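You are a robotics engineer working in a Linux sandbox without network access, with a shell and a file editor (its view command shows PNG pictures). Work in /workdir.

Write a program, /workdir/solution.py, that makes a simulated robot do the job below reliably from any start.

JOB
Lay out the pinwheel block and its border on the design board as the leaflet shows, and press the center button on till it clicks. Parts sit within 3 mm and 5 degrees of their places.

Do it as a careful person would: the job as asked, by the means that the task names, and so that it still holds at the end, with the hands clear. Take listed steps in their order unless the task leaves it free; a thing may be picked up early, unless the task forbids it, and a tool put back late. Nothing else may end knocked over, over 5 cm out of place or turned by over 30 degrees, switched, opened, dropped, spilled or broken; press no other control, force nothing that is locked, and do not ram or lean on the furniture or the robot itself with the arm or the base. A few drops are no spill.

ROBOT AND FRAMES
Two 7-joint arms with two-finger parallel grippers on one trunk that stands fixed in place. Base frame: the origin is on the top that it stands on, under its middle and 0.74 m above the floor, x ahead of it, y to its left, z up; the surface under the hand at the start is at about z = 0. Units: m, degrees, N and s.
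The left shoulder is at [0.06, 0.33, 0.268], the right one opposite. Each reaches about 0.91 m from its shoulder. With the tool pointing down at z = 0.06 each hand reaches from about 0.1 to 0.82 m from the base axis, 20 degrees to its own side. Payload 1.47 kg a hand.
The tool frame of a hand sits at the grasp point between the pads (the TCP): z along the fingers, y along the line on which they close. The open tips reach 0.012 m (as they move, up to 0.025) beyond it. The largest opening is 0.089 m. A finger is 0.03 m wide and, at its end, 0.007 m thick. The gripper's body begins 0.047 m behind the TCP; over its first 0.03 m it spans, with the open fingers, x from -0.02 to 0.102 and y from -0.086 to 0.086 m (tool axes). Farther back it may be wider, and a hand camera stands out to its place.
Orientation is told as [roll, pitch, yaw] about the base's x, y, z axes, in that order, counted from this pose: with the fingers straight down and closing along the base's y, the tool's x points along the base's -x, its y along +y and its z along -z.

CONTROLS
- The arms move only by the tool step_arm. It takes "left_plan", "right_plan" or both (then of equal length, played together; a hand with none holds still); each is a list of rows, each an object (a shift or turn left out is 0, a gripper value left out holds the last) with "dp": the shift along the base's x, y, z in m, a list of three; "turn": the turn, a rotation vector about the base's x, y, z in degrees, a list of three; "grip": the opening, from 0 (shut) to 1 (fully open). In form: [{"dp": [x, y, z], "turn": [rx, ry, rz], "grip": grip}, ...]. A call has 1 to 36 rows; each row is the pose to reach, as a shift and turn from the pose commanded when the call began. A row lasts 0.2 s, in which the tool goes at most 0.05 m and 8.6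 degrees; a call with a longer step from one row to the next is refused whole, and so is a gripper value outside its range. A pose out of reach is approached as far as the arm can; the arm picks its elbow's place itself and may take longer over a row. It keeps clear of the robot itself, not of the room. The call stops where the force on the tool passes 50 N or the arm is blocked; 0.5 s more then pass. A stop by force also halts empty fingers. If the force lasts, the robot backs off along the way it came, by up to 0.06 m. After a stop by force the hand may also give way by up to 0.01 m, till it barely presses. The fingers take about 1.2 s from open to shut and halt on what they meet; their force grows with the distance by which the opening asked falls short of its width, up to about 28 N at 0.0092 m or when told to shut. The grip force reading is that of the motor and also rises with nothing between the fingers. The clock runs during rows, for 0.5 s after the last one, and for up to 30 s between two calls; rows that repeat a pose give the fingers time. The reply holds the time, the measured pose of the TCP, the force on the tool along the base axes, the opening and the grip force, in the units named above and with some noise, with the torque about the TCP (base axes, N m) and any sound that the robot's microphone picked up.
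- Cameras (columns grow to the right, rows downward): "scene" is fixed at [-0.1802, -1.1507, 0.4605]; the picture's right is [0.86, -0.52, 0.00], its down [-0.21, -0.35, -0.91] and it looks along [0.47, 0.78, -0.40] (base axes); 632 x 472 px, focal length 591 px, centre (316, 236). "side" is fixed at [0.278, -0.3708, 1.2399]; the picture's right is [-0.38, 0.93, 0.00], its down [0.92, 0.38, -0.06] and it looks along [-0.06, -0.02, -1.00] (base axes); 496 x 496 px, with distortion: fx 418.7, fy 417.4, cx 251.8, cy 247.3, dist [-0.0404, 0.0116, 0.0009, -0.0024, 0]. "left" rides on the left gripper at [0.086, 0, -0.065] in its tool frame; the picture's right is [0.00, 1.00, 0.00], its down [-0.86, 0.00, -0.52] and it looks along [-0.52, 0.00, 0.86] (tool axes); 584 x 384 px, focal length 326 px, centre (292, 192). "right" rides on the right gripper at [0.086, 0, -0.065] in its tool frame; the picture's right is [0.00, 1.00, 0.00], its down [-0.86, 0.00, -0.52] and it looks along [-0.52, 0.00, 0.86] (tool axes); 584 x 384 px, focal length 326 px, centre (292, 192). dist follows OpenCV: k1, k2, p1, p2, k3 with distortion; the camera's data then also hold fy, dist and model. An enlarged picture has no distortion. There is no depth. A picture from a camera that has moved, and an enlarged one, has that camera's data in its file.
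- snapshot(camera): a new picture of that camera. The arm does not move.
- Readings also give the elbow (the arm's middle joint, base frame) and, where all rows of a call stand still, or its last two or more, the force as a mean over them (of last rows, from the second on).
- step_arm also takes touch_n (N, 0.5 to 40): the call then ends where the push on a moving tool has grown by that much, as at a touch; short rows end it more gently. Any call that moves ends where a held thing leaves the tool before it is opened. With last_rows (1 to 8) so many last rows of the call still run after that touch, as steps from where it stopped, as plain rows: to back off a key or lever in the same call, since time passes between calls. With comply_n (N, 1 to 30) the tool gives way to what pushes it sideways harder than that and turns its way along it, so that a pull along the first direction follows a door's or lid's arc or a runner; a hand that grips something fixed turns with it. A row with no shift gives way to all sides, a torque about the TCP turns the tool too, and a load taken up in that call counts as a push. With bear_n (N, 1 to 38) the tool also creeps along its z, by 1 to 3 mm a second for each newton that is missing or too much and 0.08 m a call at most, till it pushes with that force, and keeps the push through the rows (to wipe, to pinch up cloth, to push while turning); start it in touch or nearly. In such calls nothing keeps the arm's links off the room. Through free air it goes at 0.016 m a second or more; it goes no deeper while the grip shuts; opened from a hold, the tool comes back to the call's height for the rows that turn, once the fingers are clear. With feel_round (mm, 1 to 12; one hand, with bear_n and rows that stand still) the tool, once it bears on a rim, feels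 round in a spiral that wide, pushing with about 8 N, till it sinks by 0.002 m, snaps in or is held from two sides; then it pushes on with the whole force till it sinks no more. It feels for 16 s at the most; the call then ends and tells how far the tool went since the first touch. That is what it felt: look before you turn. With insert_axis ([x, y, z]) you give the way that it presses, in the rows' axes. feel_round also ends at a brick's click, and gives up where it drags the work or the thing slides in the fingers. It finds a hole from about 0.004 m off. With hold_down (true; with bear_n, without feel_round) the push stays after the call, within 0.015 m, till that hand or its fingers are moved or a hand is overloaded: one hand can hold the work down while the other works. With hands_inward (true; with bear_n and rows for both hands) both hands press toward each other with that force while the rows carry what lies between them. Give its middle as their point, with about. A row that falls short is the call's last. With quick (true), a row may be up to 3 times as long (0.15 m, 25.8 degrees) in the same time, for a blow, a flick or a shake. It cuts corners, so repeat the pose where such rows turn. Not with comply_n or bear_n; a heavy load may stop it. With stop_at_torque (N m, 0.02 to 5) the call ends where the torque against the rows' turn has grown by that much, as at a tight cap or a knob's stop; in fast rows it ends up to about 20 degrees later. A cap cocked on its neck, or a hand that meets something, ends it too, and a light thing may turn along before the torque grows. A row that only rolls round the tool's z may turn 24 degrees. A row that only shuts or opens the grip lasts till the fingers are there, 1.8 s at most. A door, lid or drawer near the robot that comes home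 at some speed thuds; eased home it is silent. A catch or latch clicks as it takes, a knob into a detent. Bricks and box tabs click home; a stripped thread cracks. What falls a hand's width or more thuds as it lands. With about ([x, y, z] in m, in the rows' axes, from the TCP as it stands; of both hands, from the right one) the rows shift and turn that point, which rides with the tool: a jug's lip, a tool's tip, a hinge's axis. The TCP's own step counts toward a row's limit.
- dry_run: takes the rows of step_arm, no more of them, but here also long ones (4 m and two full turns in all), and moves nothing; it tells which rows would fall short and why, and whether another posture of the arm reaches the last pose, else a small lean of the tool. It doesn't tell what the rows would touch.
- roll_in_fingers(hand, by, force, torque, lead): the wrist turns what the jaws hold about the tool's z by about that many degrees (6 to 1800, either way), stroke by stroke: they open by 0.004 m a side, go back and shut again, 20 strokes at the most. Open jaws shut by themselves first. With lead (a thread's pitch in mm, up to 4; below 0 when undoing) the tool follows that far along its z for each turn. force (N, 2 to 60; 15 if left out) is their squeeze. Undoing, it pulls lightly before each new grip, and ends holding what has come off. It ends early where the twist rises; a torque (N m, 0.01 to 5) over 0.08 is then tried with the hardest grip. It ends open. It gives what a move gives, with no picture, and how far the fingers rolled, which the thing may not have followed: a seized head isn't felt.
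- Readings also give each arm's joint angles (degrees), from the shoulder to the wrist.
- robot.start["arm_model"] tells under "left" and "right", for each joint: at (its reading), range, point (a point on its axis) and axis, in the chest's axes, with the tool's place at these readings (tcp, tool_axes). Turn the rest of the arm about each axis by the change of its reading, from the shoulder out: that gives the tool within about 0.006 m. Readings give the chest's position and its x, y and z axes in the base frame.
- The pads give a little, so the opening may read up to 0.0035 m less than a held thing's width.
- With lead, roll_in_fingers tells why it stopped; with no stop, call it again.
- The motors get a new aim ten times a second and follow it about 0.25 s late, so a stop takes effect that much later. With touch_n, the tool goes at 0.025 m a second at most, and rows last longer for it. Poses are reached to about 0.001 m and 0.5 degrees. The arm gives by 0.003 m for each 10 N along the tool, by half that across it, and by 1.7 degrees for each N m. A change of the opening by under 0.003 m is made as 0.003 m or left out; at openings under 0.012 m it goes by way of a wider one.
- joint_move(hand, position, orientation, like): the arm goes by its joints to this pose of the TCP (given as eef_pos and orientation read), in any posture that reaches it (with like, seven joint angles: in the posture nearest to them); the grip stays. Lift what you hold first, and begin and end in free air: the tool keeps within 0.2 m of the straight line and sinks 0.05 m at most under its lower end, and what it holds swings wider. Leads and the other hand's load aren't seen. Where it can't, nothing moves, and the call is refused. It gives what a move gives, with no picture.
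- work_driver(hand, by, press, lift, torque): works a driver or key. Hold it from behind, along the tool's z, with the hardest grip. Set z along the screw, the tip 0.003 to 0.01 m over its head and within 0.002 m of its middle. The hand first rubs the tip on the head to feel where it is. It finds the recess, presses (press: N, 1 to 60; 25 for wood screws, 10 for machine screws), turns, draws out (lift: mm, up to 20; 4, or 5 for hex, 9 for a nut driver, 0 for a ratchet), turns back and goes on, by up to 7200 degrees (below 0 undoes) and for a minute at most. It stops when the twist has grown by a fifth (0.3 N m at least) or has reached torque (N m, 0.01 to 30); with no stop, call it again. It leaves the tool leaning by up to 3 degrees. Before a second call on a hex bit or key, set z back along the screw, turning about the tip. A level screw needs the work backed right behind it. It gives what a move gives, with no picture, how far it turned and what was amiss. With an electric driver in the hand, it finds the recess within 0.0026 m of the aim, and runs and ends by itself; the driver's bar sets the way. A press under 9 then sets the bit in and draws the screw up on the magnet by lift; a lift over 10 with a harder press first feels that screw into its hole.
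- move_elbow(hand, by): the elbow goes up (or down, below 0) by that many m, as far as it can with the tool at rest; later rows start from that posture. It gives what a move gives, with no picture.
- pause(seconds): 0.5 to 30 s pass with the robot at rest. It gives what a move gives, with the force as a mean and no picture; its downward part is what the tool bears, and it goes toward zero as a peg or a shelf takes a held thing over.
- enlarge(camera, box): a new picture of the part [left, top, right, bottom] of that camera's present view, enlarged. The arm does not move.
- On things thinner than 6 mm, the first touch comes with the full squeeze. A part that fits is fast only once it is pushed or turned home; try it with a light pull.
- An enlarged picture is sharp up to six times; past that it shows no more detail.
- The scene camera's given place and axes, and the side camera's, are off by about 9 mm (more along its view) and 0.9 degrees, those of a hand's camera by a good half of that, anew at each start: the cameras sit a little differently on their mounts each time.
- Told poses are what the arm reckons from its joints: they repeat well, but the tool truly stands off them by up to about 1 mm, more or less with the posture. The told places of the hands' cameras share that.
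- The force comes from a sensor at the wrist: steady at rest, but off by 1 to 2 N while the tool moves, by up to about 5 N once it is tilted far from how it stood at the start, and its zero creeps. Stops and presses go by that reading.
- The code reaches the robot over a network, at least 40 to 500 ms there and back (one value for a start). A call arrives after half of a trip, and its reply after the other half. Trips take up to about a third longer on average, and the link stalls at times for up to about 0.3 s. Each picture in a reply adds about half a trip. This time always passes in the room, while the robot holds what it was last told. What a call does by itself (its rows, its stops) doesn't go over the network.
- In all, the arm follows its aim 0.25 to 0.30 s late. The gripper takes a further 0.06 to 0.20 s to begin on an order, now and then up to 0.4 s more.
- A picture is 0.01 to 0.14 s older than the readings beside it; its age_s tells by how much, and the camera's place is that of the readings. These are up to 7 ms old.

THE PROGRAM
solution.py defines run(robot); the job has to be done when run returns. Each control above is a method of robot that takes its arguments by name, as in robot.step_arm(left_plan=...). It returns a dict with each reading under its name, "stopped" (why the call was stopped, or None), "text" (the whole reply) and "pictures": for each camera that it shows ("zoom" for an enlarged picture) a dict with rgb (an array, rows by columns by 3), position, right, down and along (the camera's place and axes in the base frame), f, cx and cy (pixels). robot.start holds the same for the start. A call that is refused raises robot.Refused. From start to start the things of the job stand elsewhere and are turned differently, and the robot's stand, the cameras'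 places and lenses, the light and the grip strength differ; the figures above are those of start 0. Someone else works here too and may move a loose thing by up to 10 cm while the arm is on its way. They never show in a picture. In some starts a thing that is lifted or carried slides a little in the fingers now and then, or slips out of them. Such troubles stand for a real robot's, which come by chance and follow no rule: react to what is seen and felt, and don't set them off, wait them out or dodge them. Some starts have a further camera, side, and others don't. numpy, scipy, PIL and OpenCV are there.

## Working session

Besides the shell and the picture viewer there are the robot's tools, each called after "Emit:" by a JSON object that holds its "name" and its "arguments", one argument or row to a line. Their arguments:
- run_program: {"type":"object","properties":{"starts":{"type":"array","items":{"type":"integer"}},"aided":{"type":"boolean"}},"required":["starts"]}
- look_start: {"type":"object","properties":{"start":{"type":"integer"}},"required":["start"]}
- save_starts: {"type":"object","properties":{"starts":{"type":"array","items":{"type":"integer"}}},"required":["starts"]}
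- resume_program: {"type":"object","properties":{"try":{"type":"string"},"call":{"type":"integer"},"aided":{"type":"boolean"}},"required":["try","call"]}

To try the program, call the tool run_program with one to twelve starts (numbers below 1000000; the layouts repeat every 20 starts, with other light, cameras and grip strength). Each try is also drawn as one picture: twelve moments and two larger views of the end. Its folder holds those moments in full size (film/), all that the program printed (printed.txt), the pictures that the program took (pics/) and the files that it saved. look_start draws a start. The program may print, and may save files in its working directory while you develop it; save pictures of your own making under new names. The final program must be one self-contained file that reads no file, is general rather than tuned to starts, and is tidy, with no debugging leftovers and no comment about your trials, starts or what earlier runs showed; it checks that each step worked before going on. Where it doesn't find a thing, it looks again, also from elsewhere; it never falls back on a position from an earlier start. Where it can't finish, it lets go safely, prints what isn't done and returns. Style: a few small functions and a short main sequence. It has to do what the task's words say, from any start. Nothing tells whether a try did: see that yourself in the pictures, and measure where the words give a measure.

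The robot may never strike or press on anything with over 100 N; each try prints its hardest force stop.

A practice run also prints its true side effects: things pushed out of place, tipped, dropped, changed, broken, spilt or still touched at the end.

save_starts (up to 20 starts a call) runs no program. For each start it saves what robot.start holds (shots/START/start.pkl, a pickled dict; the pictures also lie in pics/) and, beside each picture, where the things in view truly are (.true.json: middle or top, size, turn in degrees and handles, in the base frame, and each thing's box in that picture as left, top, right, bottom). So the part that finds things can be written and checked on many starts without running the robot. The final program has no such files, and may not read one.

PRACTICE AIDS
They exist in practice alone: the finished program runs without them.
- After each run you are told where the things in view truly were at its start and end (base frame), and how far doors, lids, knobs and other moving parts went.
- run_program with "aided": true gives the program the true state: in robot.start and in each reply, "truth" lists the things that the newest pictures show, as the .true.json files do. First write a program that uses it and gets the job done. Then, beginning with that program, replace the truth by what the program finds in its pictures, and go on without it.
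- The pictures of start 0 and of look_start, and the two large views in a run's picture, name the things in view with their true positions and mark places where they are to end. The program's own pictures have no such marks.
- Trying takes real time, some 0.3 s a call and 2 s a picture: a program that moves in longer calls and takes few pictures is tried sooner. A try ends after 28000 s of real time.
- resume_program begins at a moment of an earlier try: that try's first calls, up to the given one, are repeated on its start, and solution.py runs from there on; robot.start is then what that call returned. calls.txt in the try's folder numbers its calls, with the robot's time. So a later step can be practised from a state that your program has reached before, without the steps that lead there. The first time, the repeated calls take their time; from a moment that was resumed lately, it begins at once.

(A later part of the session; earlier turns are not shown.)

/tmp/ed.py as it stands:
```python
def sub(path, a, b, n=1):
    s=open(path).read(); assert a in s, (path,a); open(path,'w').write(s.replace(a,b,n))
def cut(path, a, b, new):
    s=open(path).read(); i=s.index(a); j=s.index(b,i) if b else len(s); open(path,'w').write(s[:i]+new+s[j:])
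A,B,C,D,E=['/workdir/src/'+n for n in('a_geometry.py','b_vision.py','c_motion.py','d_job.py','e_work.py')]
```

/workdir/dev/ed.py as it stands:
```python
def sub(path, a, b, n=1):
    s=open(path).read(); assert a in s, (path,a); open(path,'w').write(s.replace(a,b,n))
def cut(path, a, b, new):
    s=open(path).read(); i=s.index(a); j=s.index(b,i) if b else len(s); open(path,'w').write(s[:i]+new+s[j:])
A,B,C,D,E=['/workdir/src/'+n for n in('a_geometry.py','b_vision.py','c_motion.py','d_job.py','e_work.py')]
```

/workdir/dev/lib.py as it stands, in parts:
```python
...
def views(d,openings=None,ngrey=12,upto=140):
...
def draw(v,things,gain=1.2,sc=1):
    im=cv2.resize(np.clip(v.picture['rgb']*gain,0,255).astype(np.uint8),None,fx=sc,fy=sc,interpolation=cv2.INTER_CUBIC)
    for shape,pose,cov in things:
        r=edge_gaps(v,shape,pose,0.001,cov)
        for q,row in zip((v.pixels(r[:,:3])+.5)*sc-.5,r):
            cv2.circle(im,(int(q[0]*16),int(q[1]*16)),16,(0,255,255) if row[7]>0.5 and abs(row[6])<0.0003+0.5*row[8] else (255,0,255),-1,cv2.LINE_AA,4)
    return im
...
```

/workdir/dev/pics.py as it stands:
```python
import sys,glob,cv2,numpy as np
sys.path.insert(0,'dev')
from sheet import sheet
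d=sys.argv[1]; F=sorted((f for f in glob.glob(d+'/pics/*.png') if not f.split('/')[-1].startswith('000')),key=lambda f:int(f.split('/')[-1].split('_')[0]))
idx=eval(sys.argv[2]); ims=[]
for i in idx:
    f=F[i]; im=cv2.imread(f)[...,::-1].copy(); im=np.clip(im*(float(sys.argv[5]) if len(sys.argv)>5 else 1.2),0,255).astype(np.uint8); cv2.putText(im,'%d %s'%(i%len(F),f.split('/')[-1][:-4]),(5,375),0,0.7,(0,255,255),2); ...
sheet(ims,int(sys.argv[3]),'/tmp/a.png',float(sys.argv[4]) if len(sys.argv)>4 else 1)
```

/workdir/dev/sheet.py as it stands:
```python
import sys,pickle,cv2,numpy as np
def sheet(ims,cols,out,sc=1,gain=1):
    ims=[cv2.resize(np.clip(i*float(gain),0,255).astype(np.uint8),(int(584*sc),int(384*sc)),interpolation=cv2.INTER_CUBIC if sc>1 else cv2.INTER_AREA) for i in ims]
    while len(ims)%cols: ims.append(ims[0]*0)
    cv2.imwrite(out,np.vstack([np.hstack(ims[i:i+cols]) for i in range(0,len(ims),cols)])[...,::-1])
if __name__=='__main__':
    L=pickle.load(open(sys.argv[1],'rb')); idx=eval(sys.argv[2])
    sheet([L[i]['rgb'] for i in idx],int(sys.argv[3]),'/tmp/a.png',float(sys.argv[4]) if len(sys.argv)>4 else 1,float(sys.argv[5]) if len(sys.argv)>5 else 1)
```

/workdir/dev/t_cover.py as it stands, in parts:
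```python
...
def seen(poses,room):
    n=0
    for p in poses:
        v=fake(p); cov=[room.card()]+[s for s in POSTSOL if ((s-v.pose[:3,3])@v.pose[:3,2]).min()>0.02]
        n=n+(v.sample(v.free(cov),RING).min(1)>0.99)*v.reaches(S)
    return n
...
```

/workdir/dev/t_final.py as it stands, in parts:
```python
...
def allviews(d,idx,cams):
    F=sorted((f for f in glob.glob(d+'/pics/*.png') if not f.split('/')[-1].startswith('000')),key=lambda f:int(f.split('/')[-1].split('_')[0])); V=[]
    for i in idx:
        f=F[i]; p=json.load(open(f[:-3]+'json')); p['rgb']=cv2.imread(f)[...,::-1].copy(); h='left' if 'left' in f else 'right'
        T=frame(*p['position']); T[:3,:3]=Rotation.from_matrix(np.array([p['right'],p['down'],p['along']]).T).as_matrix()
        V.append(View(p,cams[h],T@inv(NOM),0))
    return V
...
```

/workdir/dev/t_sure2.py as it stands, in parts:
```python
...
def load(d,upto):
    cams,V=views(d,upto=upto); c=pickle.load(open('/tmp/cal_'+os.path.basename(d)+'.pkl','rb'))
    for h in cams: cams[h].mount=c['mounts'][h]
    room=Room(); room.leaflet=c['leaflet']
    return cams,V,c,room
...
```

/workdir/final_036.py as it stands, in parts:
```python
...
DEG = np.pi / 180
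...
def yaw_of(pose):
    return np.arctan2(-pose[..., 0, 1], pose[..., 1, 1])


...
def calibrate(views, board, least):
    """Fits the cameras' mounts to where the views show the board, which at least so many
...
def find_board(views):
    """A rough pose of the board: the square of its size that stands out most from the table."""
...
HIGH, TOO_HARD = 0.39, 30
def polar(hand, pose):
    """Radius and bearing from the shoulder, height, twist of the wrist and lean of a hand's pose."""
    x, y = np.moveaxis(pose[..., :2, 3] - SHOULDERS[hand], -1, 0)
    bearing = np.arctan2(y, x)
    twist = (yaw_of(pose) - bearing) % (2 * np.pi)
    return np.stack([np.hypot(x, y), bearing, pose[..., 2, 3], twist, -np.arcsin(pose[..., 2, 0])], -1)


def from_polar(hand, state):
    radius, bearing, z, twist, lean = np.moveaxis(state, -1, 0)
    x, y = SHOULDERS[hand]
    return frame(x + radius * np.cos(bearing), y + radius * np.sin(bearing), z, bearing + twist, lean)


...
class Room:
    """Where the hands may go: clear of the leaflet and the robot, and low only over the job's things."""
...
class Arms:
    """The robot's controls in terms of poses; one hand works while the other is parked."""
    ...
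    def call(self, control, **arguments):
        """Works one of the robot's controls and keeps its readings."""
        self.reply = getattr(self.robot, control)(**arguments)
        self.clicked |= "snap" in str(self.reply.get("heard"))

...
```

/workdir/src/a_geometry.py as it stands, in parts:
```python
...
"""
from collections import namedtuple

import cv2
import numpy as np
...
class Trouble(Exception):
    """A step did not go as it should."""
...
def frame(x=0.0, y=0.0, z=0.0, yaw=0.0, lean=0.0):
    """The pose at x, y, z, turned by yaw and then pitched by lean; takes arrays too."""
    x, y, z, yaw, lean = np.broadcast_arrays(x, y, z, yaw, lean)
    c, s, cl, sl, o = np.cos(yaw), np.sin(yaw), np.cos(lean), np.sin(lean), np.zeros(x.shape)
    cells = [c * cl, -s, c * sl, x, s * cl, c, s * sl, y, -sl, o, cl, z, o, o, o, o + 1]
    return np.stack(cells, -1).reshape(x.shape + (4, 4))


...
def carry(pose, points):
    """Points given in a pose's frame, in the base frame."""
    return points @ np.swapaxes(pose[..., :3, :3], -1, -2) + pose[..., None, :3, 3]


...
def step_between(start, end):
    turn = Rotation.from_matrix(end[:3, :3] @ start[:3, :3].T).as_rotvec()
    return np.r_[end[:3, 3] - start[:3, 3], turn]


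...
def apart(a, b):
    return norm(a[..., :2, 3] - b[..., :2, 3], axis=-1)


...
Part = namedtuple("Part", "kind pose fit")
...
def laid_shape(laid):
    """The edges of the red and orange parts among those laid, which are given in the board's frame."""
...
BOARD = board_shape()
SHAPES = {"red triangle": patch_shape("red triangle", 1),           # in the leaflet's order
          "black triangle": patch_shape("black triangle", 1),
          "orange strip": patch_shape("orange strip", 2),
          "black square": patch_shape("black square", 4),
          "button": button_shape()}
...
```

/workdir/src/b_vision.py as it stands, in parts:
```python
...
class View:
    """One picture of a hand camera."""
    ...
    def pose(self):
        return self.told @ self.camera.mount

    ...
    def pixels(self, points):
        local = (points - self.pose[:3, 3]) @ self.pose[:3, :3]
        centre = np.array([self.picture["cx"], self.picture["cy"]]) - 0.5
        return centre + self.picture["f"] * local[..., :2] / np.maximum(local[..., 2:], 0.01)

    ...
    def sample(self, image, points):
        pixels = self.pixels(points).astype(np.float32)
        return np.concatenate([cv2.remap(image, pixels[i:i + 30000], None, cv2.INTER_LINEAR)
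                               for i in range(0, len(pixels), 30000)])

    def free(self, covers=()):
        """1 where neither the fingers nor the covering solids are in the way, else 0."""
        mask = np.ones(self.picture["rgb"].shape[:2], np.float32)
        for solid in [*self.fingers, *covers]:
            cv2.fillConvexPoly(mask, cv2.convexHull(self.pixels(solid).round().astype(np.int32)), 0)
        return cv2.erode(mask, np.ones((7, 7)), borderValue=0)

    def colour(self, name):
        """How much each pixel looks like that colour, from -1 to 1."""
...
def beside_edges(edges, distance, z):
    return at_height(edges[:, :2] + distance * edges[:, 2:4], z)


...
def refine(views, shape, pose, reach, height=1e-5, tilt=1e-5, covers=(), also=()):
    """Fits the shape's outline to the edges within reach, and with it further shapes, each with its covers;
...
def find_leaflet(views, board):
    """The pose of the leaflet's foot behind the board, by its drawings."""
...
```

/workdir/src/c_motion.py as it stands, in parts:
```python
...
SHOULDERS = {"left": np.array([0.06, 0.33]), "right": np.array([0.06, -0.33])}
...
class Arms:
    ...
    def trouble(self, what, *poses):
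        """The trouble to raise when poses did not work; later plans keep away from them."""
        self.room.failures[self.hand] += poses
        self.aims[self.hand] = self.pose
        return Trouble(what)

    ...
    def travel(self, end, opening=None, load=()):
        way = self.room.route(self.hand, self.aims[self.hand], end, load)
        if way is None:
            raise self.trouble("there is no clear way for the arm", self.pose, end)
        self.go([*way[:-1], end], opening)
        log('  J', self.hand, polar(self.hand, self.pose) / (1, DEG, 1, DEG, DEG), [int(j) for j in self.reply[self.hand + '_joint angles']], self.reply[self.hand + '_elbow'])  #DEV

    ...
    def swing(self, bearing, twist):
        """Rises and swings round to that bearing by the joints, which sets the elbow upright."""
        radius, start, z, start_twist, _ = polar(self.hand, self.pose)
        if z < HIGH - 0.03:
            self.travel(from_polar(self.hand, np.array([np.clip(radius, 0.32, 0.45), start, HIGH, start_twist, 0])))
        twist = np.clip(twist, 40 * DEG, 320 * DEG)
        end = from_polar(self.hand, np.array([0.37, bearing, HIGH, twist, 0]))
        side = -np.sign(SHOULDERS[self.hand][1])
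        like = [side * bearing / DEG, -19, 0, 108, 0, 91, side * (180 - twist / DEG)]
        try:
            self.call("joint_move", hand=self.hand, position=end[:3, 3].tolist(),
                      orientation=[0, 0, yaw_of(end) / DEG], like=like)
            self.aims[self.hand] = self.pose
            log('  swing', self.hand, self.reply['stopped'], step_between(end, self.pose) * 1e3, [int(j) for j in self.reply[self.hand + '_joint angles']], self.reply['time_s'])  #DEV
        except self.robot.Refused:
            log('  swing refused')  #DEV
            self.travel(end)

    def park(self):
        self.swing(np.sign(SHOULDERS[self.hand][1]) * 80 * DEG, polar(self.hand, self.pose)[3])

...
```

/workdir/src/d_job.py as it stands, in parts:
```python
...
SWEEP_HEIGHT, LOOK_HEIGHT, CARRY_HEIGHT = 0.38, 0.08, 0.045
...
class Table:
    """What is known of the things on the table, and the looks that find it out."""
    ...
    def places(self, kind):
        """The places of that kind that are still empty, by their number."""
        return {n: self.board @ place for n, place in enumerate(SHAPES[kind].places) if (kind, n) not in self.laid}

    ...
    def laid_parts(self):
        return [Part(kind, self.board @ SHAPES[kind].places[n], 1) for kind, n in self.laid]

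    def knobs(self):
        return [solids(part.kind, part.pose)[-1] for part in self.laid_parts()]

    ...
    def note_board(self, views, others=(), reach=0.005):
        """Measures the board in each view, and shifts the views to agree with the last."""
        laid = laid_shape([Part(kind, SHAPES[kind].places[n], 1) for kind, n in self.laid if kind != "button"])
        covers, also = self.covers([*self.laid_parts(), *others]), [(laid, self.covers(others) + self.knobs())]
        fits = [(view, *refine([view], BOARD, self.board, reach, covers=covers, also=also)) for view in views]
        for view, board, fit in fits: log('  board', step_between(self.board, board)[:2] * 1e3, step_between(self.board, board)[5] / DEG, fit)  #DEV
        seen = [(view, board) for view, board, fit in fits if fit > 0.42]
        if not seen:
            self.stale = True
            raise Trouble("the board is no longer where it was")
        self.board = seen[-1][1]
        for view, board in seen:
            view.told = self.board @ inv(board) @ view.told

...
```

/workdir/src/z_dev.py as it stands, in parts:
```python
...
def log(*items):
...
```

View /tmp/a.png

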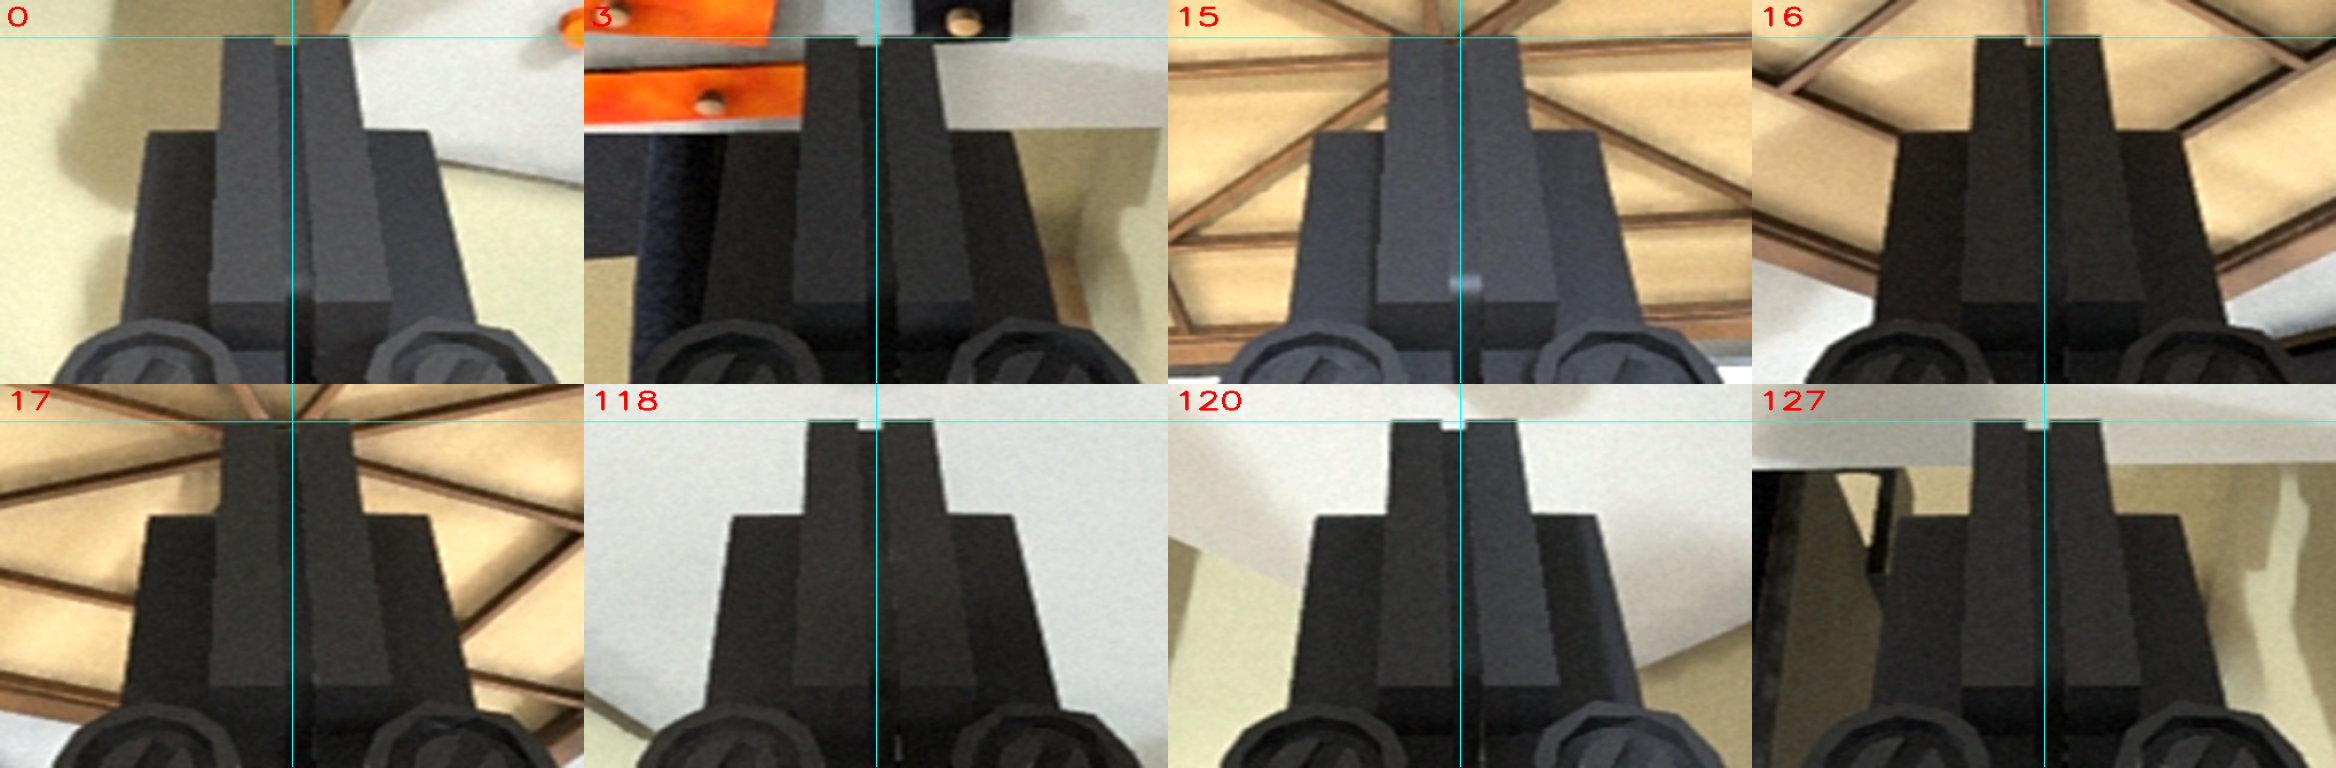

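```bash
cd /workdir && sed -n '40,72p' runs/037_start150/calls.txt | tr '\n' ';'; grep -n snapshot runs/037_start150/calls.txt | sed -n '16,18p;41p'; ls runs/037_start150/film; cat > solution.py <<'E'
def run(robot):
    for k, v in robot.start.items():
        if k.startswith("right") and k != "pictures":
            print(k, v)
E
```

```text
40 78.0 s step_arm;41 79.2 s pause;42 79.3 s snapshot;43 82.7 s step_arm;44 85.8 s step_arm;45 87.0 s pause;46 87.3 s snapshot;47 92.4 s step_arm;48 93.5 s pause;49 93.8 s snapshot;50 98.8 s step_arm;51 100.0 s pause;52 100.2 s snapshot;53 103.9 s step_arm;54 105.0 s pause;55 105.2 s snapshot;56 107.8 s step_arm;57 111.4 s joint_move;58 116.8 s step_arm;59 119.2 s step_arm;60 120.4 s pause;61 120.5 s snapshot;62 125.5 s step_arm;63 126.7 s pause;64 126.9 s snapshot;65 131.1 s step_arm;66 132.3 s pause;67 132.4 s snapshot;68 147.5 s step_arm;69 149.7 s joint_move;70 152.4 s joint_move;71 155.1 s step_arm;72 156.3 s pause;61:61 120.5 s snapshot
64:64 126.9 s snapshot
67:67 132.4 s snapshot
184:184 307.5 s snapshot
00_0s.png
01_55s.png
02_119s.png
03_196s.png
04_306s.png
05_471s.png
06_718s.png
07_887s.png
08_1093s.png
09_1347s.png
10_1750s.png
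11_2141s.png
```

Emit:
{"name": "resume_program", "arguments": {
  "try": "037_start150",
  "call": 63
}}

```text
start 150: the program ran to its end; ended at 127 s after 0 calls; force stops 0; side effects: none; picture: runs/038_start150/film.png
truly, at the start (base frame, m): design board middle [0.367, 0.01, 0.014], turned -85.0 degrees; red triangle patch middle [0.108, 0.194, 0.012], turned 116.0 degrees; red triangle patch middle [0.319, 0.236, 0.012], turned 97.0 degrees; red triangle patch middle [0.441, 0.231, 0.012], turned -63.0 degrees; red triangle patch middle [0.459, 0.269, 0.012], turned 78.0 degrees; black triangle patch middle [0.285, -0.223, 0.012], turned -105.0 degrees; black triangle patch middle [0.131, -0.203, 0.012], turned -150.0 degrees; black triangle patch middle [0.439, -0.22, 0.012], turned -107.0 degrees; black triangle patch middle [0.404, -0.25, 0.012], turned 87.0 degrees; orange border strip middle [0.296, 0.363, 0.012], turned -89.0 degrees; orange border strip middle [0.308, 0.439, 0.012], turned -94.0 degrees; orange border strip middle [0.268, -0.331, 0.012], turned -99.0 degrees; orange border strip middle [0.308, -0.412, 0.012], turned -86.0 degrees; black corner square middle [0.421, 0.516, 0.012], turned 103.0 degrees; black corner square middle [0.475, 0.393, 0.012], turned -118.0 degrees; black corner square middle [0.436, -0.342, 0.012], turned 2.0 degrees
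truly, at the end (base frame, m): design board middle [0.367, 0.01, 0.014], turned -85.0 degrees; red triangle patch middle [0.108, 0.194, 0.012], turned 116.0 degrees; red triangle patch middle [0.319, 0.236, 0.012], turned 97.0 degrees; red triangle patch middle [0.441, 0.231, 0.012], turned -63.0 degrees; red triangle patch middle [0.459, 0.269, 0.012], turned 78.0 degrees; black triangle patch middle [0.285, -0.223, 0.012], turned -105.0 degrees; black triangle patch middle [0.131, -0.203, 0.012], turned -150.0 degrees; black triangle patch middle [0.439, -0.22, 0.012], turned -107.0 degrees; black triangle patch middle [0.404, -0.25, 0.012], turned 87.0 degrees; orange border strip middle [0.296, 0.363, 0.012], turned -89.0 degrees; orange border strip middle [0.308, 0.439, 0.012], turned -94.0 degrees; orange border strip middle [0.268, -0.331, 0.012], turned -99.0 degrees; orange border strip middle [0.308, -0.412, 0.012], turned -86.0 degrees; black corner square middle [0.421, 0.516, 0.012], turned 103.0 degrees; black corner square middle [0.475, 0.393, 0.012], turned -118.0 degrees; black corner square middle [0.436, -0.342, 0.012], turned 2.0 degrees
right_eef_pos [0.3821, 0.0228, 0.1199]
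right_orientation [-0.2, -0.2, -135.0]
right_force [-0.1, -0.3, 0.0]
right_mean force [-0.12, -0.26, -0.13]
right_ft_torque [0.03, -0.01, 0.0]
right_gripper_width 0.0
right_grasp_force 17.3
right_joint angles [-59.1, -55.1, 92.1, 119.2, 59.4, 72.5, -37.7]
right_elbow [-0.0192, -0.096, 0.4341]
```

View /workdir/runs/037_start150/film/02_119s.png

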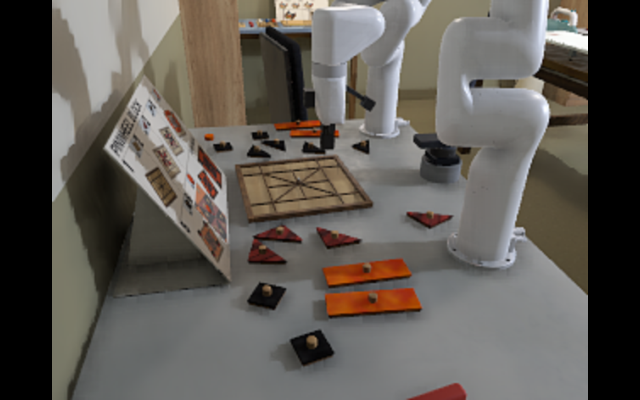

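```bash
cd /workdir && cp final_036.py solution.py && grep -c "swing refused" runs/*/dev.txt | grep -v ":0" | tr '\n' ' '; echo; cat runs/*/dev.txt | grep -c "  swing [lr]"; for f in $(grep -l "swing refused" runs/03*/dev.txt runs/02[5-9]*/dev.txt| head -8); do grep -B3 -A3 "swing refused" $f | cut -c1-170 | head -8; echo; done; for d in runs/037*; do awk -v d=$d '{k[NR]=$4} END{n=0; for(i=2;i<NR;i++) if(k[i]=="joint_move"&&k[i-1]!="joint_move"&&k[i+1]!="joint_move") {n++; s=s" "i}; print d,n,s}' $d/calls.txt; done
```

```text
runs/013_start1/dev.txt:1 runs/013_start3/dev.txt:2 
1121
runs/037_start140 0 
runs/037_start144 0 
runs/037_start146 1  177
runs/037_start147 0 
runs/037_start148 0 
runs/037_start150 10  57 711 782 853 924 995 1066 1137 1208 1279
runs/037_start151 2  96 454
runs/037_start153 0 
runs/037_start155 0 
runs/037_start156 1  399
runs/037_start157 1  443
runs/037_start159 2  169 409
```

```bash
cd /workdir && python3 - <<'E'
src=open('final_036.py').read().split('def run(robot):')[0]
open('solution.py','w').write(src+'''
def run(robot):
    arms = Arms(robot, Room()); arms.hand = "right"
    print(polar("right", arms.pose) / (1, DEG, 1, DEG, DEG), robot.start["right_joint angles"], robot.start["left_joint angles"])
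    def jm(bearing, twist):
        end = from_polar("right", np.array([0.37, bearing*DEG, HIGH, twist*DEG, 0]))
        like = [bearing, -19, 0, 108, 0, 91, (180 - twist)]
        try:
            arms.call("joint_move", hand="right", position=end[:3, 3].tolist(), orientation=[0, 0, yaw_of(end) / DEG], like=like)
            print(bearing, twist, "ok", arms.reply["right_joint angles"], arms.reply["time_s"])
        except robot.Refused as e:
            print(bearing, twist, "refused", e)
    jm(47.9, 316.6); jm(-16, 310); jm(47.9, 316.6)
    for t0, t1 in ((40, 320), (320, 40), (40, 40), (320, 320), (180, 180)):
        jm(-12, t0); jm(-80, t0); jm(55, t1); jm(-12, (t0+t1)/2); jm(55, t1)
''')
E
```

```text
(no output)
```

Emit:
{"name": "resume_program", "arguments": {
  "try": "037_start150",
  "call": 57
}}

```text
start 150: the program ran to its end; ended at 208 s after 28 calls; force stops 0; side effects: none; picture: runs/039_start150/film.png
truly, at the start (base frame, m): design board middle [0.367, 0.01, 0.014], turned -85.0 degrees; red triangle patch middle [0.108, 0.194, 0.012], turned 116.0 degrees; red triangle patch middle [0.319, 0.236, 0.012], turned 97.0 degrees; red triangle patch middle [0.441, 0.231, 0.012], turned -63.0 degrees; red triangle patch middle [0.459, 0.269, 0.012], turned 78.0 degrees; black triangle patch middle [0.285, -0.223, 0.012], turned -105.0 degrees; black triangle patch middle [0.131, -0.203, 0.012], turned -150.0 degrees; black triangle patch middle [0.439, -0.22, 0.012], turned -107.0 degrees; black triangle patch middle [0.404, -0.25, 0.012], turned 87.0 degrees; orange border strip middle [0.296, 0.363, 0.012], turned -89.0 degrees; orange border strip middle [0.308, 0.439, 0.012], turned -94.0 degrees; orange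 border strip middle [0.268, -0.331, 0.012], turned -99.0 degrees; orange border strip middle [0.308, -0.412, 0.012], turned -86.0 degrees; black corner square middle [0.421, 0.516, 0.012], turned 103.0 degrees; black corner square middle [0.475, 0.393, 0.012], turned -118.0 degrees; black corner square middle [0.436, -0.342, 0.012], turned 2.0 degrees
truly, at the end (base frame, m): design board middle [0.367, 0.01, 0.014], turned -85.0 degrees; red triangle patch middle [0.108, 0.194, 0.012], turned 116.0 degrees; red triangle patch middle [0.319, 0.236, 0.012], turned 97.0 degrees; red triangle patch middle [0.441, 0.231, 0.012], turned -63.0 degrees; red triangle patch middle [0.459, 0.269, 0.012], turned 78.0 degrees; black triangle patch middle [0.285, -0.223, 0.012], turned -105.0 degrees; black triangle patch middle [0.131, -0.203, 0.012], turned -150.0 degrees; black triangle patch middle [0.439, -0.22, 0.012], turned -107.0 degrees; black triangle patch middle [0.404, -0.25, 0.012], turned 87.0 degrees; orange border strip middle [0.296, 0.363, 0.012], turned -89.0 degrees; orange border strip middle [0.308, 0.439, 0.012], turned -94.0 degrees; orange border strip middle [0.268, -0.331, 0.012], turned -99.0 degrees; orange border strip middle [0.308, -0.412, 0.012], turned -86.0 degrees; black corner square middle [0.421, 0.516, 0.012], turned 103.0 degrees; black corner square middle [0.475, 0.393, 0.012], turned -118.0 degrees; black corner square middle [0.436, -0.342, 0.012], turned 2.0 degrees
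[ 3.69994824e-01 -8.00234171e+01  3.89600000e-01  3.02223417e+02
  1.00000000e-01] [-75.9, -19.6, -3.3, 110.0, -1.0, 89.7, -121.2] [-78.6, -19.6, -1.3, 110.0, -0.2, 89.6, 129.5]
47.9 316.6 ok [47.0, -19.7, 0.7, 110.1, 0.3, 89.5, -137.0] 114.8
-16 310 ok [-14.3, -19.4, -1.4, 109.8, -0.5, 89.8, -129.3] 117.1
47.9 316.6 ok [47.6, -19.7, 0.2, 110.1, 0.2, 89.5, -136.8] 119.4
-12 40 ok [-14.1, -19.8, 1.6, 110.2, 0.6, 89.4, 139.3] 125.7
-80 40 ok [-79.5, -19.5, -0.5, 109.9, -0.2, 89.7, 140.0] 128.0
55 320 ok [54.5, -19.5, 0.5, 109.9, 0.1, 89.8, -140.1] 134.4
-12 180.0 ok [-11.0, -19.5, -0.8, 109.9, -0.3, 89.7, 0.4] 138.0
55 320 ok [52.3, -19.6, 2.3, 110.1, 0.5, 89.6, -140.4] 141.7
-12 320 ok [-10.1, -19.4, -1.5, 109.8, -0.5, 89.8, -139.3] 144.1
-80 320 ok [-75.8, -19.9, -3.4, 110.2, -1.2, 89.4, -138.9] 146.3
55 40 ok [49.7, -19.7, 4.2, 110.0, 1.3, 89.6, 138.8] 152.7
-12 180.0 ok [-12.1, -19.5, -0.1, 109.9, 0.2, 89.8, -0.1] 156.3
55 40 ok [52.0, -19.7, 2.4, 110.1, 0.8, 89.6, 139.2] 160.0
-12 40 ok [-12.6, -19.5, 0.4, 109.9, 0.1, 89.7, 139.6] 162.2
-80 40 ok [-79.6, -19.4, -0.2, 109.8, 0.0, 89.8, 140.0] 165.3
55 40 ok [51.5, -19.3, 2.7, 109.7, 0.8, 89.8, 138.9] 168.8
-12 40.0 ok [-12.9, -19.3, 0.6, 109.8, 0.2, 89.7, 139.5] 171.1
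55 40 ok [51.6, -19.6, 2.6, 110.0, 0.9, 89.5, 139.1] 173.3
-12 320 ok [-8.3, -19.5, -2.8, 109.9, -1.0, 89.8, -138.7] 180.5
-80 320 ok [-76.0, -19.9, -3.1, 110.2, -1.2, 89.5, -138.8] 182.9
55 320 ok [54.0, -19.7, 0.9, 110.1, 0.3, 89.6, -140.2] 186.3
-12 320.0 ok [-10.4, -19.6, -1.3, 110.0, -0.4, 89.6, -139.6] 188.7
55 320 ok [54.2, -19.4, 0.7, 109.7, 0.2, 89.9, -140.3] 191.1
-12 180 ok [-10.8, -19.6, -1.1, 110.0, -0.1, 89.7, 0.3] 194.8
-80 180 ok [-77.0, -19.5, -2.3, 109.9, -0.8, 89.8, 0.6] 197.8
55 180 ok [53.1, -19.6, 1.4, 110.0, 0.6, 89.6, -0.7] 201.3
-12 180.0 ok [-12.3, -19.5, 0.4, 109.9, 0.2, 89.8, 0.3] 204.4
55 180 ok [52.7, -19.8, 1.7, 110.2, 0.6, 89.4, -0.7] 207.4
```

```bash
cd /workdir && cat > /tmp/t.py <<'E'
exec(open('/workdir/dev/t_final.py').read().split("if __name__")[0])
d='runs/037_start150'
cams,V=views(d,upto=12,openings=[0]*30); b=calibrate(V[:12],find_board(V[:12]),1); p=polar('right',b); print(p[1]/DEG,p[3]/DEG)
src=open('final_036.py').read().split('def run(robot):')[0]
open('solution.py','w').write(src+'''
def run(robot):
    arms = Arms(robot, Room()); arms.hand = "right"
    def jm(bearing, twist):
        end = from_polar("right", np.array([0.37, bearing*DEG, HIGH, twist*DEG, 0]))
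        like = [bearing, -19, 0, 108, 0, 91, (180 - twist)]
        try:
            arms.call("joint_move", hand="right", position=end[:3, 3].tolist(), orientation=[0, 0, yaw_of(end) / DEG], like=like)
            return True
        except robot.Refused as e:
            print(bearing, twist, "refused", e)
    n = 0
    for i in range(60):
        db, dt = np.random.default_rng(i).normal(0, 0.3, 2) * (i > 0)
        if jm(%r + db, %r + dt):
            n += 1
            jm(-80, 302.2)
    print(n)
''' % (float(p[1]/DEG),float(p[3]/DEG)))
E
python3 /tmp/t.py
```

```text
47.77459646493853 316.90515310504253
```

Emit:
{"name": "resume_program", "arguments": {
  "try": "037_start150",
  "call": 57
}}

```text
start 150: the program ran to its end; ended at 512 s after 119 calls; force stops 0; side effects: none; picture: runs/040_start150/film.png
truly, at the start (base frame, m): design board middle [0.367, 0.01, 0.014], turned -85.0 degrees; red triangle patch middle [0.108, 0.194, 0.012], turned 116.0 degrees; red triangle patch middle [0.319, 0.236, 0.012], turned 97.0 degrees; red triangle patch middle [0.441, 0.231, 0.012], turned -63.0 degrees; red triangle patch middle [0.459, 0.269, 0.012], turned 78.0 degrees; black triangle patch middle [0.285, -0.223, 0.012], turned -105.0 degrees; black triangle patch middle [0.131, -0.203, 0.012], turned -150.0 degrees; black triangle patch middle [0.439, -0.22, 0.012], turned -107.0 degrees; black triangle patch middle [0.404, -0.25, 0.012], turned 87.0 degrees; orange border strip middle [0.296, 0.363, 0.012], turned -89.0 degrees; orange border strip middle [0.308, 0.439, 0.012], turned -94.0 degrees; orange border strip middle [0.268, -0.331, 0.012], turned -99.0 degrees; orange border strip middle [0.308, -0.412,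 0.012], turned -86.0 degrees; black corner square middle [0.421, 0.516, 0.012], turned 103.0 degrees; black corner square middle [0.475, 0.393, 0.012], turned -118.0 degrees; black corner square middle [0.436, -0.342, 0.012], turned 2.0 degrees
truly, at the end (base frame, m): design board middle [0.367, 0.01, 0.014], turned -85.0 degrees; red triangle patch middle [0.108, 0.194, 0.012], turned 116.0 degrees; red triangle patch middle [0.319, 0.236, 0.012], turned 97.0 degrees; red triangle patch middle [0.441, 0.231, 0.012], turned -63.0 degrees; red triangle patch middle [0.459, 0.269, 0.012], turned 78.0 degrees; black triangle patch middle [0.285, -0.223, 0.012], turned -105.0 degrees; black triangle patch middle [0.131, -0.203, 0.012], turned -150.0 degrees; black triangle patch middle [0.439, -0.22, 0.012], turned -107.0 degrees; black triangle patch middle [0.404, -0.25, 0.012], turned 87.0 degrees; orange border strip middle [0.296, 0.363, 0.012], turned -89.0 degrees; orange border strip middle [0.308, 0.439, 0.012], turned -94.0 degrees; orange border strip middle [0.268, -0.331, 0.012], turned -99.0 degrees; orange border strip middle [0.308, -0.412, 0.012], turned -86.0 degrees; black corner square middle [0.421, 0.516, 0.012], turned 103.0 degrees; black corner square middle [0.475, 0.393, 0.012], turned -118.0 degrees; black corner square middle [0.436, -0.342, 0.012], turned 2.0 degrees
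47.77459646493853 316.90515310504253 refused it found no way there; nothing moved
59
```

```bash
cd /workdir && cp final_036.py solution.py && cat > /tmp/t.py <<'E'
import glob,json,sys
for d in ('runs/037_start159','runs/035_start138','runs/037_start151','runs/037_start157'):
    F=sorted((f for f in glob.glob(d+'/pics/*.png') if not f.split('/')[-1].startswith('000')),key=lambda f:int(f.split('/')[-1].split('_')[0]))
    z=[json.load(open(f[:-3]+'json'))['position'][2] for f in F]
    print(d,len(F),[i for i in range(1,len(z)) if z[i]>0.42 and z[i-1]<0.42])
E
python3 /tmp/t.py
```

```text
runs/037_start159 141 [37, 87]
runs/035_start138 129 [97]
runs/037_start151 136 [83]
runs/037_start157 108 []
```

```bash
cd /workdir && python3 dev/pics.py runs/037_start159 "[32,33,34,35,36,82,83,84,85,86]" 5 0.68 && cp /tmp/a.png /tmp/b.png && python3 dev/pics.py runs/035_start138 "range(92,97)" 5 0.68 && python3 -c "
import cv2,numpy as np
cv2.imwrite('/tmp/a.png',np.vstack([cv2.imread('/tmp/b.png'),cv2.imread('/tmp/a.png')]))"
```

```text
(no output)
```

View /tmp/a.png

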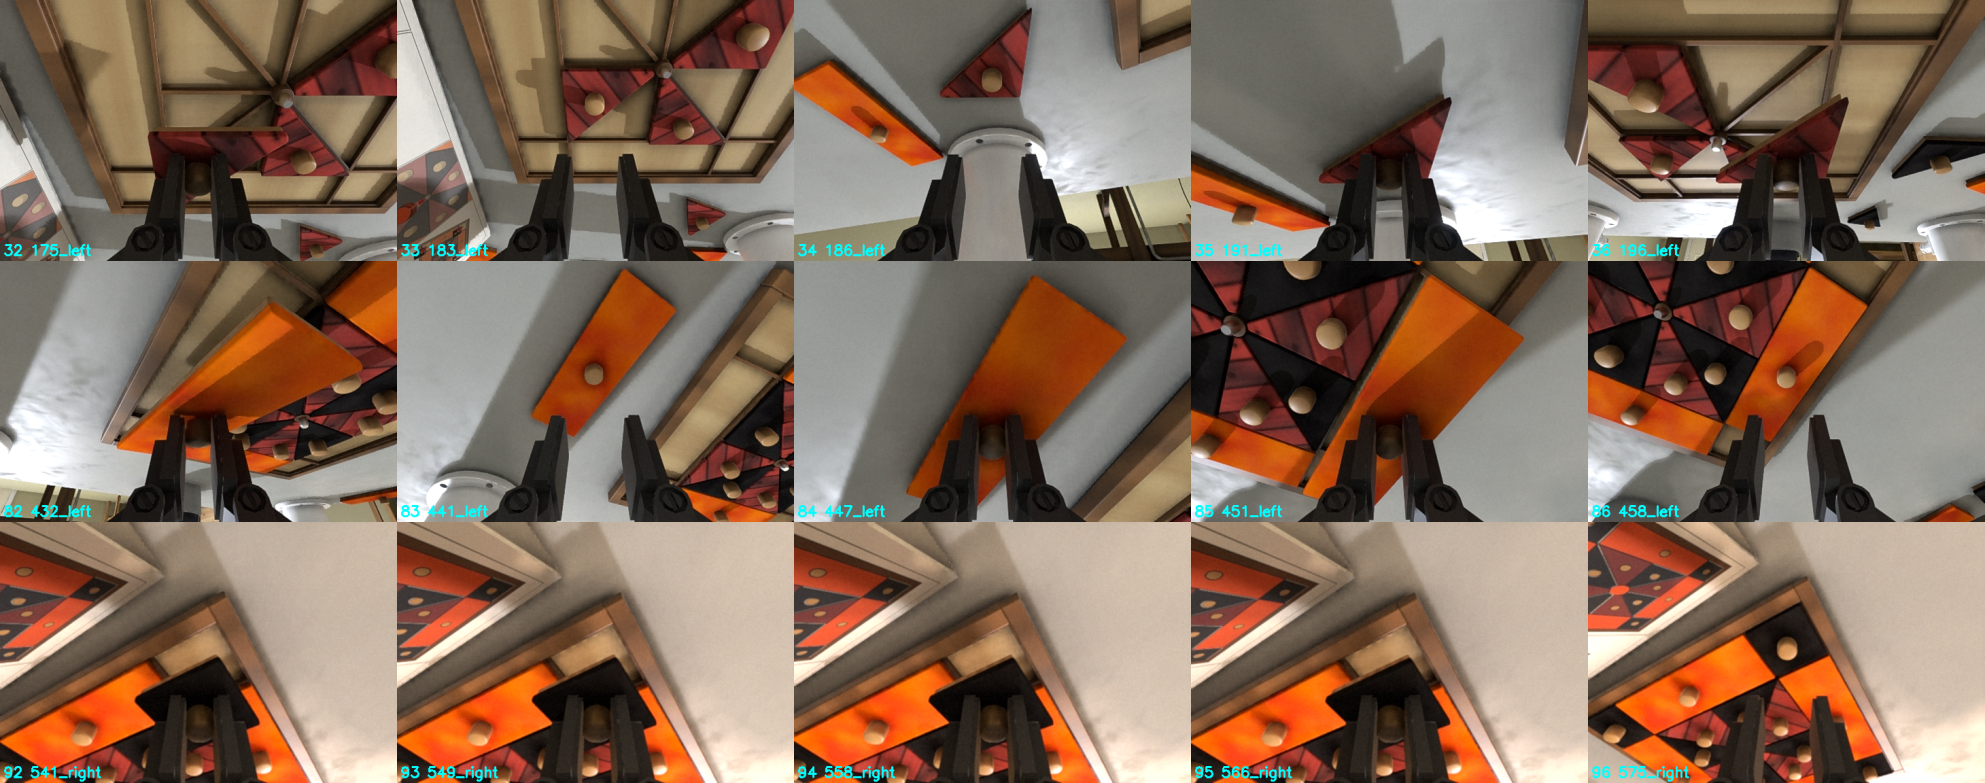

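```bash
cd /workdir && cat > /tmp/t.py <<'E'
exec(open('/workdir/dev/t_final.py').read().split("if __name__")[0])
ims=[]
for d,i,n,held in (('runs/037_start159',36,12,'red triangle'),('runs/035_start138',96,10,None)):
    cams,V=views(d,upto=n+6,ngrey=n,openings=[0]*30); b=calibrate(V[:n],find_board(V[:n]),1); b=calibrate(V[:n+6],b,1)
    arms=type('A',(),{})(); arms.room=Room(); arms.room.leaflet=find_leaflet(V[:n],b); t=Table(arms); t.board=b
    def lying(v):
        s=set()
        for k in list(SHAPES)[:4]:
            for m in range(4):
                pl=b@SHAPES[k].places[m]; pts=beside_edges(SHAPES[k].edges,-0.006,0.009); fr=v.sample(v.free(),carry(pl,pts)[:,None])[:,0]
                if fr.sum()>3 and (v.sample(v.colour(SHAPES[k].colour),carry(pl,pts)[:,None])[:,0]*fr).sum()/fr.sum()>0.3: s.add((k,m))
        return s
    v=allviews(d,[i],cams)[0]; v=View(v.picture,v.camera,v.hand,0.014 if held else 0.023); others=[]
    if held:
        t.laid={x for x in lying(allviews(d,[33],cams)[0]) if x[0]==held}; m=[m for m in range(4) if (held,m) not in t.laid][0]; pl=b@SHAPES[held].places[m]
        others=[Part(held,frame(*pl[:2,3],CARRY_HEIGHT,yaw_of(pl)),1)]
    else:
        t.laid={(k,m) for k in list(SHAPES)[:3] for m in range(4)}; others=[Part('black square',min(b@SHAPES['black square'].places,key=lambda p:apart(p,v.hand)),0)]
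    print(d,sorted(t.laid),polar('left' if held else 'right',v.hand))
    laid = laid_shape([Part(kind, SHAPES[kind].places[m], 1) for kind, m in t.laid])
    covers, also = t.covers([*t.laid_parts(),*others]), [(laid, t.covers(others) + t.knobs())]
    for h,tl in ((0.004,0.02),(0.002,1e-5),(1e-5,1e-5)):
        p,fit=refine([v],BOARD,b,0.005,h,tl,covers=covers,also=also); print(h,tl,step_between(b,p)*1e3,round(fit,2))
    ims.append(draw(v,[(BOARD,p,covers),(laid,p,also[0][1])],1.5,1.8))
sheet(ims,2,'/tmp/a.png',1)
E
python3 /tmp/t.py
```

```text
runs/037_start159 [('red triangle', 0), ('red triangle', 1), ('red triangle', 2)] [ 0.43 -0.8   0.08  4.05 -0.37]
0.004 0.02 [0. 0. 0. 0. 0. 0.] 0.0
0.002 1e-05 [0. 0. 0. 0. 0. 0.] 0.0
1e-05 1e-05 [0. 0. 0. 0. 0. 0.] 0.0
runs/035_start138 [('black triangle', 0), ('black triangle', 1), ('black triangle', 2), ('black triangle', 3), ('orange strip', 0), ('orange strip', 1), ('orange strip', 2), ('orange strip', 3), ('red triangle', 0), ('red triangle', 1), ('red triangle', 2), ('red triangle', 3)] [ 0.48  0.5   0.12  2.09 -0.01]
0.004 0.02 [-0.87  0.55  0.48  2.91  0.57  4.96] 0.46
0.002 1e-05 [-0.68  0.51  0.66  0.    0.    5.75] 0.46
1e-05 1e-05 [-1.25  0.63  0.    0.   -0.    5.48] 0.43
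```

View /tmp/a.png

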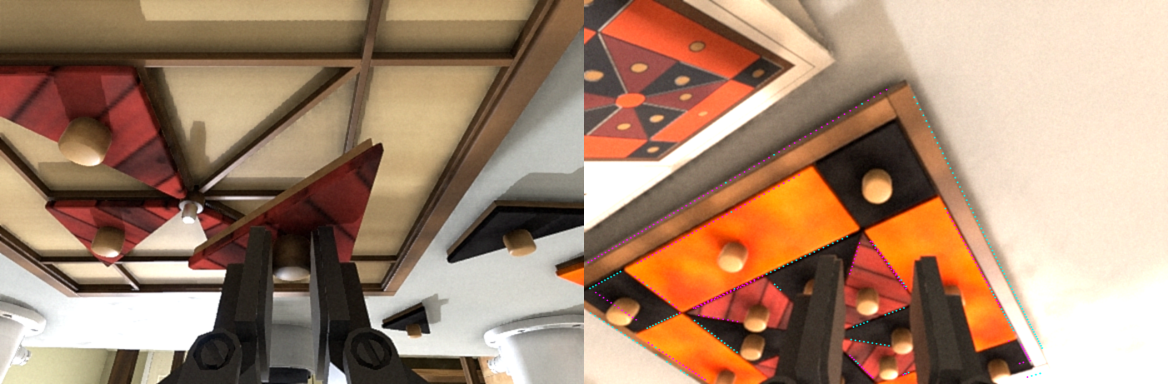

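```bash
cd /workdir && python3 - <<'E'
exec(open('/workdir/dev/ed.py').read())
sub(B,'''    def free(self, covers=()):
        """1 where neither the fingers nor the covering solids are in the way, else 0."""
        mask = np.ones(self.picture["rgb"].shape[:2], np.float32)
        for solid in [*self.fingers, *covers]:
            cv2.fillConvexPoly(mask, cv2.convexHull(self.pixels(solid).round().astype(np.int32)), 0)
''','''    def in_front(self, solid):
        """The corner points of as much of a convex solid as lies in front of the camera."""
        depth = (solid - self.pose[:3, 3]) @ self.pose[:3, 2] - 0.01
        a, b = np.nonzero((depth[:, None] > 0) & (depth <= 0))
        cuts = solid[a] + (solid[b] - solid[a]) * (depth[a] / (depth[a] - depth[b]))[:, None]
        return np.vstack([solid[depth > 0], cuts])

    def free(self, covers=()):
        """1 where neither the fingers nor the covering solids are in the way, else 0."""
        mask = np.ones(self.picture["rgb"].shape[:2], np.float32)
        for solid in filter(len, map(self.in_front, [*self.fingers, *covers])):
            cv2.fillConvexPoly(mask, cv2.convexHull(self.pixels(solid).round().astype(np.int32)), 0)
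''')
s=open(C).read(); i=s.index("        twist = np.clip(twist, 40 * DEG, 320 * DEG)"); j=s.index("    def park(self):")
s=s[:i]+'''        twist, side = np.clip(twist, 40 * DEG, 320 * DEG), -np.sign(SHOULDERS[self.hand][1])
        like = [side * bearing / DEG, -19, 0, 108, 0, 91, side * (180 - twist / DEG)]
        for radius in (0.37, 0.38, 0.36, 0.39):
            end = from_polar(self.hand, np.array([radius, bearing, HIGH, twist, 0]))
            with suppress(self.robot.Refused):
                self.call("joint_move", hand=self.hand, position=end[:3, 3].tolist(),
                          orientation=[0, 0, yaw_of(end) / DEG], like=like)
                self.aims[self.hand] = self.pose
                log('  swing', self.hand, radius, self.reply['stopped'], step_between(end, self.pose) * 1e3, [int(j) for j in self.reply[self.hand + '_joint angles']], self.reply['time_s'])  #DEV
                return
            log('  swing refused')  #DEV
        self.travel(end)

'''+s[j:]
open(C,'w').write(s)
sub(A,'from collections import namedtuple\n','from collections import namedtuple\nfrom contextlib import suppress\n')
s=open(D).read(); i=s.index("        fits = [(view, *refine([view], BOARD, self.board, reach"); j=s.index("        self.board = seen[-1][1]")
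s=s[:i]+'''        seen = []
        for view in views:
            board, fit = refine([view], BOARD, self.board, reach, covers=covers, also=also)
            log('  board', step_between(self.board, board)[:2] * 1e3, step_between(self.board, board)[5] / DEG, fit)  #DEV
            if fit > 0.42 or refine([view], BOARD, board, 0.003, height=0.002, covers=covers, also=also)[1] > 0.6:
                seen.append((view, board))
        if not seen:
            self.stale = True
            raise self.arms.trouble("the board is no longer where it was", views[-1].hand)
'''+s[j:]
open(D,'w').write(s)
E
python3 /tmp/t.py
cat > /tmp/t2.py <<'E'
exec(open('/workdir/dev/t_final.py').read().split("if __name__")[0])
d='runs/037_start150'
cams,V=views(d,upto=18,openings=[0]*30); b=calibrate(V[:12],find_board(V[:12]),1); b=calibrate(V[:18],b,2)
arms=type('A',(),{'trouble':lambda s,w,*p:Trouble(w)})(); arms.room=Room(); arms.room.leaflet=find_leaflet(V[:12],b); t=Table(arms)
t.laid={(k,n) for k in SHAPES if k!='button' for n in range(4)}
rng=np.random.default_rng(0)
for i in (123,140,157,113):
    res=[]
    for off in (0,0.008,0.012,0.02,0.04,0.076):
        ok=0; worst=0
        for k in range(6):
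            a=rng.uniform(0,6.3); t.board=frame(off*np.cos(a),off*np.sin(a))@b@frame(yaw=rng.normal(0,3*DEG)*(off>0))
            v=allviews(d,[i],cams)[0]; v=View(v.picture,v.camera,v.hand,0.028)
            try: t.note_board([v],[Part('button',frame(*v.hand[:2,3],CARRY_HEIGHT),1)]); ok+=1; worst=max(worst,apart(t.board,b))
            except Trouble: pass
        res.append((off,ok,round(float(worst)*1e3,1)))
    print(i,res)
E
python3 /tmp/t2.py; cat src/z_dev.py | head -40
```

```text
runs/037_start159 [('red triangle', 0), ('red triangle', 1), ('red triangle', 2)] [ 0.43 -0.8   0.08  4.05 -0.37]
0.004 0.02 [ 0.63  0.26  0.02 -0.7  -1.74 -0.32] 0.81
0.002 1e-05 [ 0.52  0.14 -0.08 -0.   -0.   -0.82] 0.81
1e-05 1e-05 [ 0.56  0.17 -0.   -0.   -0.   -0.79] 0.81
runs/035_start138 [('black triangle', 0), ('black triangle', 1), ('black triangle', 2), ('black triangle', 3), ('orange strip', 0), ('orange strip', 1), ('orange strip', 2), ('orange strip', 3), ('red triangle', 0), ('red triangle', 1), ('red triangle', 2), ('red triangle', 3)] [ 0.48  0.5   0.12  2.09 -0.01]
0.004 0.02 [-0.87  0.55  0.48  2.91  0.57  4.96] 0.46
0.002 1e-05 [-0.68  0.51  0.66  0.    0.    5.75] 0.46
1e-05 1e-05 [-1.25  0.63  0.    0.   -0.    5.48] 0.43
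123 [(0, 6, 1.0), (0.008, 6, 1.3), (0.012, 6, 1.1), (0.02, 2, 14.3), (0.04, 0, 0.0), (0.076, 0, 0.0)]
140 [(0, 6, 0.7), (0.008, 6, 2.3), (0.012, 5, 2.4), (0.02, 1, 5.9), (0.04, 0, 0.0), (0.076, 0, 0.0)]
157 [(0, 6, 0.8), (0.008, 6, 0.8), (0.012, 6, 3.2), (0.02, 0, 0.0), (0.04, 0, 0.0), (0.076, 0, 0.0)]
113 [(0, 6, 0.8), (0.008, 6, 0.8), (0.012, 4, 8.3), (0.02, 0, 0.0), (0.04, 0, 0.0), (0.076, 0, 0.0)]


PICS = [0]
DROPS = __DROPS__


def log(*items):
    def f(v):
        if isinstance(v, (np.ndarray, list, tuple)):
            return '[' + ' '.join(f(x) for x in v) + ']'
        if isinstance(v, (float, np.floating)):
            return ('%.2f' if abs(v) < 1 else '%.1f') % v if abs(v) < 100 else '%.0f' % v
        return str(v)
    with open('dev.txt', 'a') as out:
        out.write('%3d ' % (PICS[0] - 1) + ' '.join(f(v) for v in items) + '\n')


class Spy:
    def __init__(self, robot):
        self.inner, self.last = robot, {}

    def __getattr__(self, name):
        return getattr(self.inner, name)

    def step_arm(self, **k):
        r = self.inner.step_arm(**k)
        e = {k: v for k, v in r.items() if not k.startswith(('left', 'right', 'chest', 'pic', 'text', 'time', 'truth', 'stopped', 'head', 'stops so'))}
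        if r['stopped'] and 'touch' not in r['stopped']:
            log('  STOP', r['stopped'])
        if e:
            log('  EXTRA', e)
        return r

    def snapshot(self, **k):
        self.last = self.inner.snapshot(**k)
        return self.last


def note_picture(arms):
    import json
```

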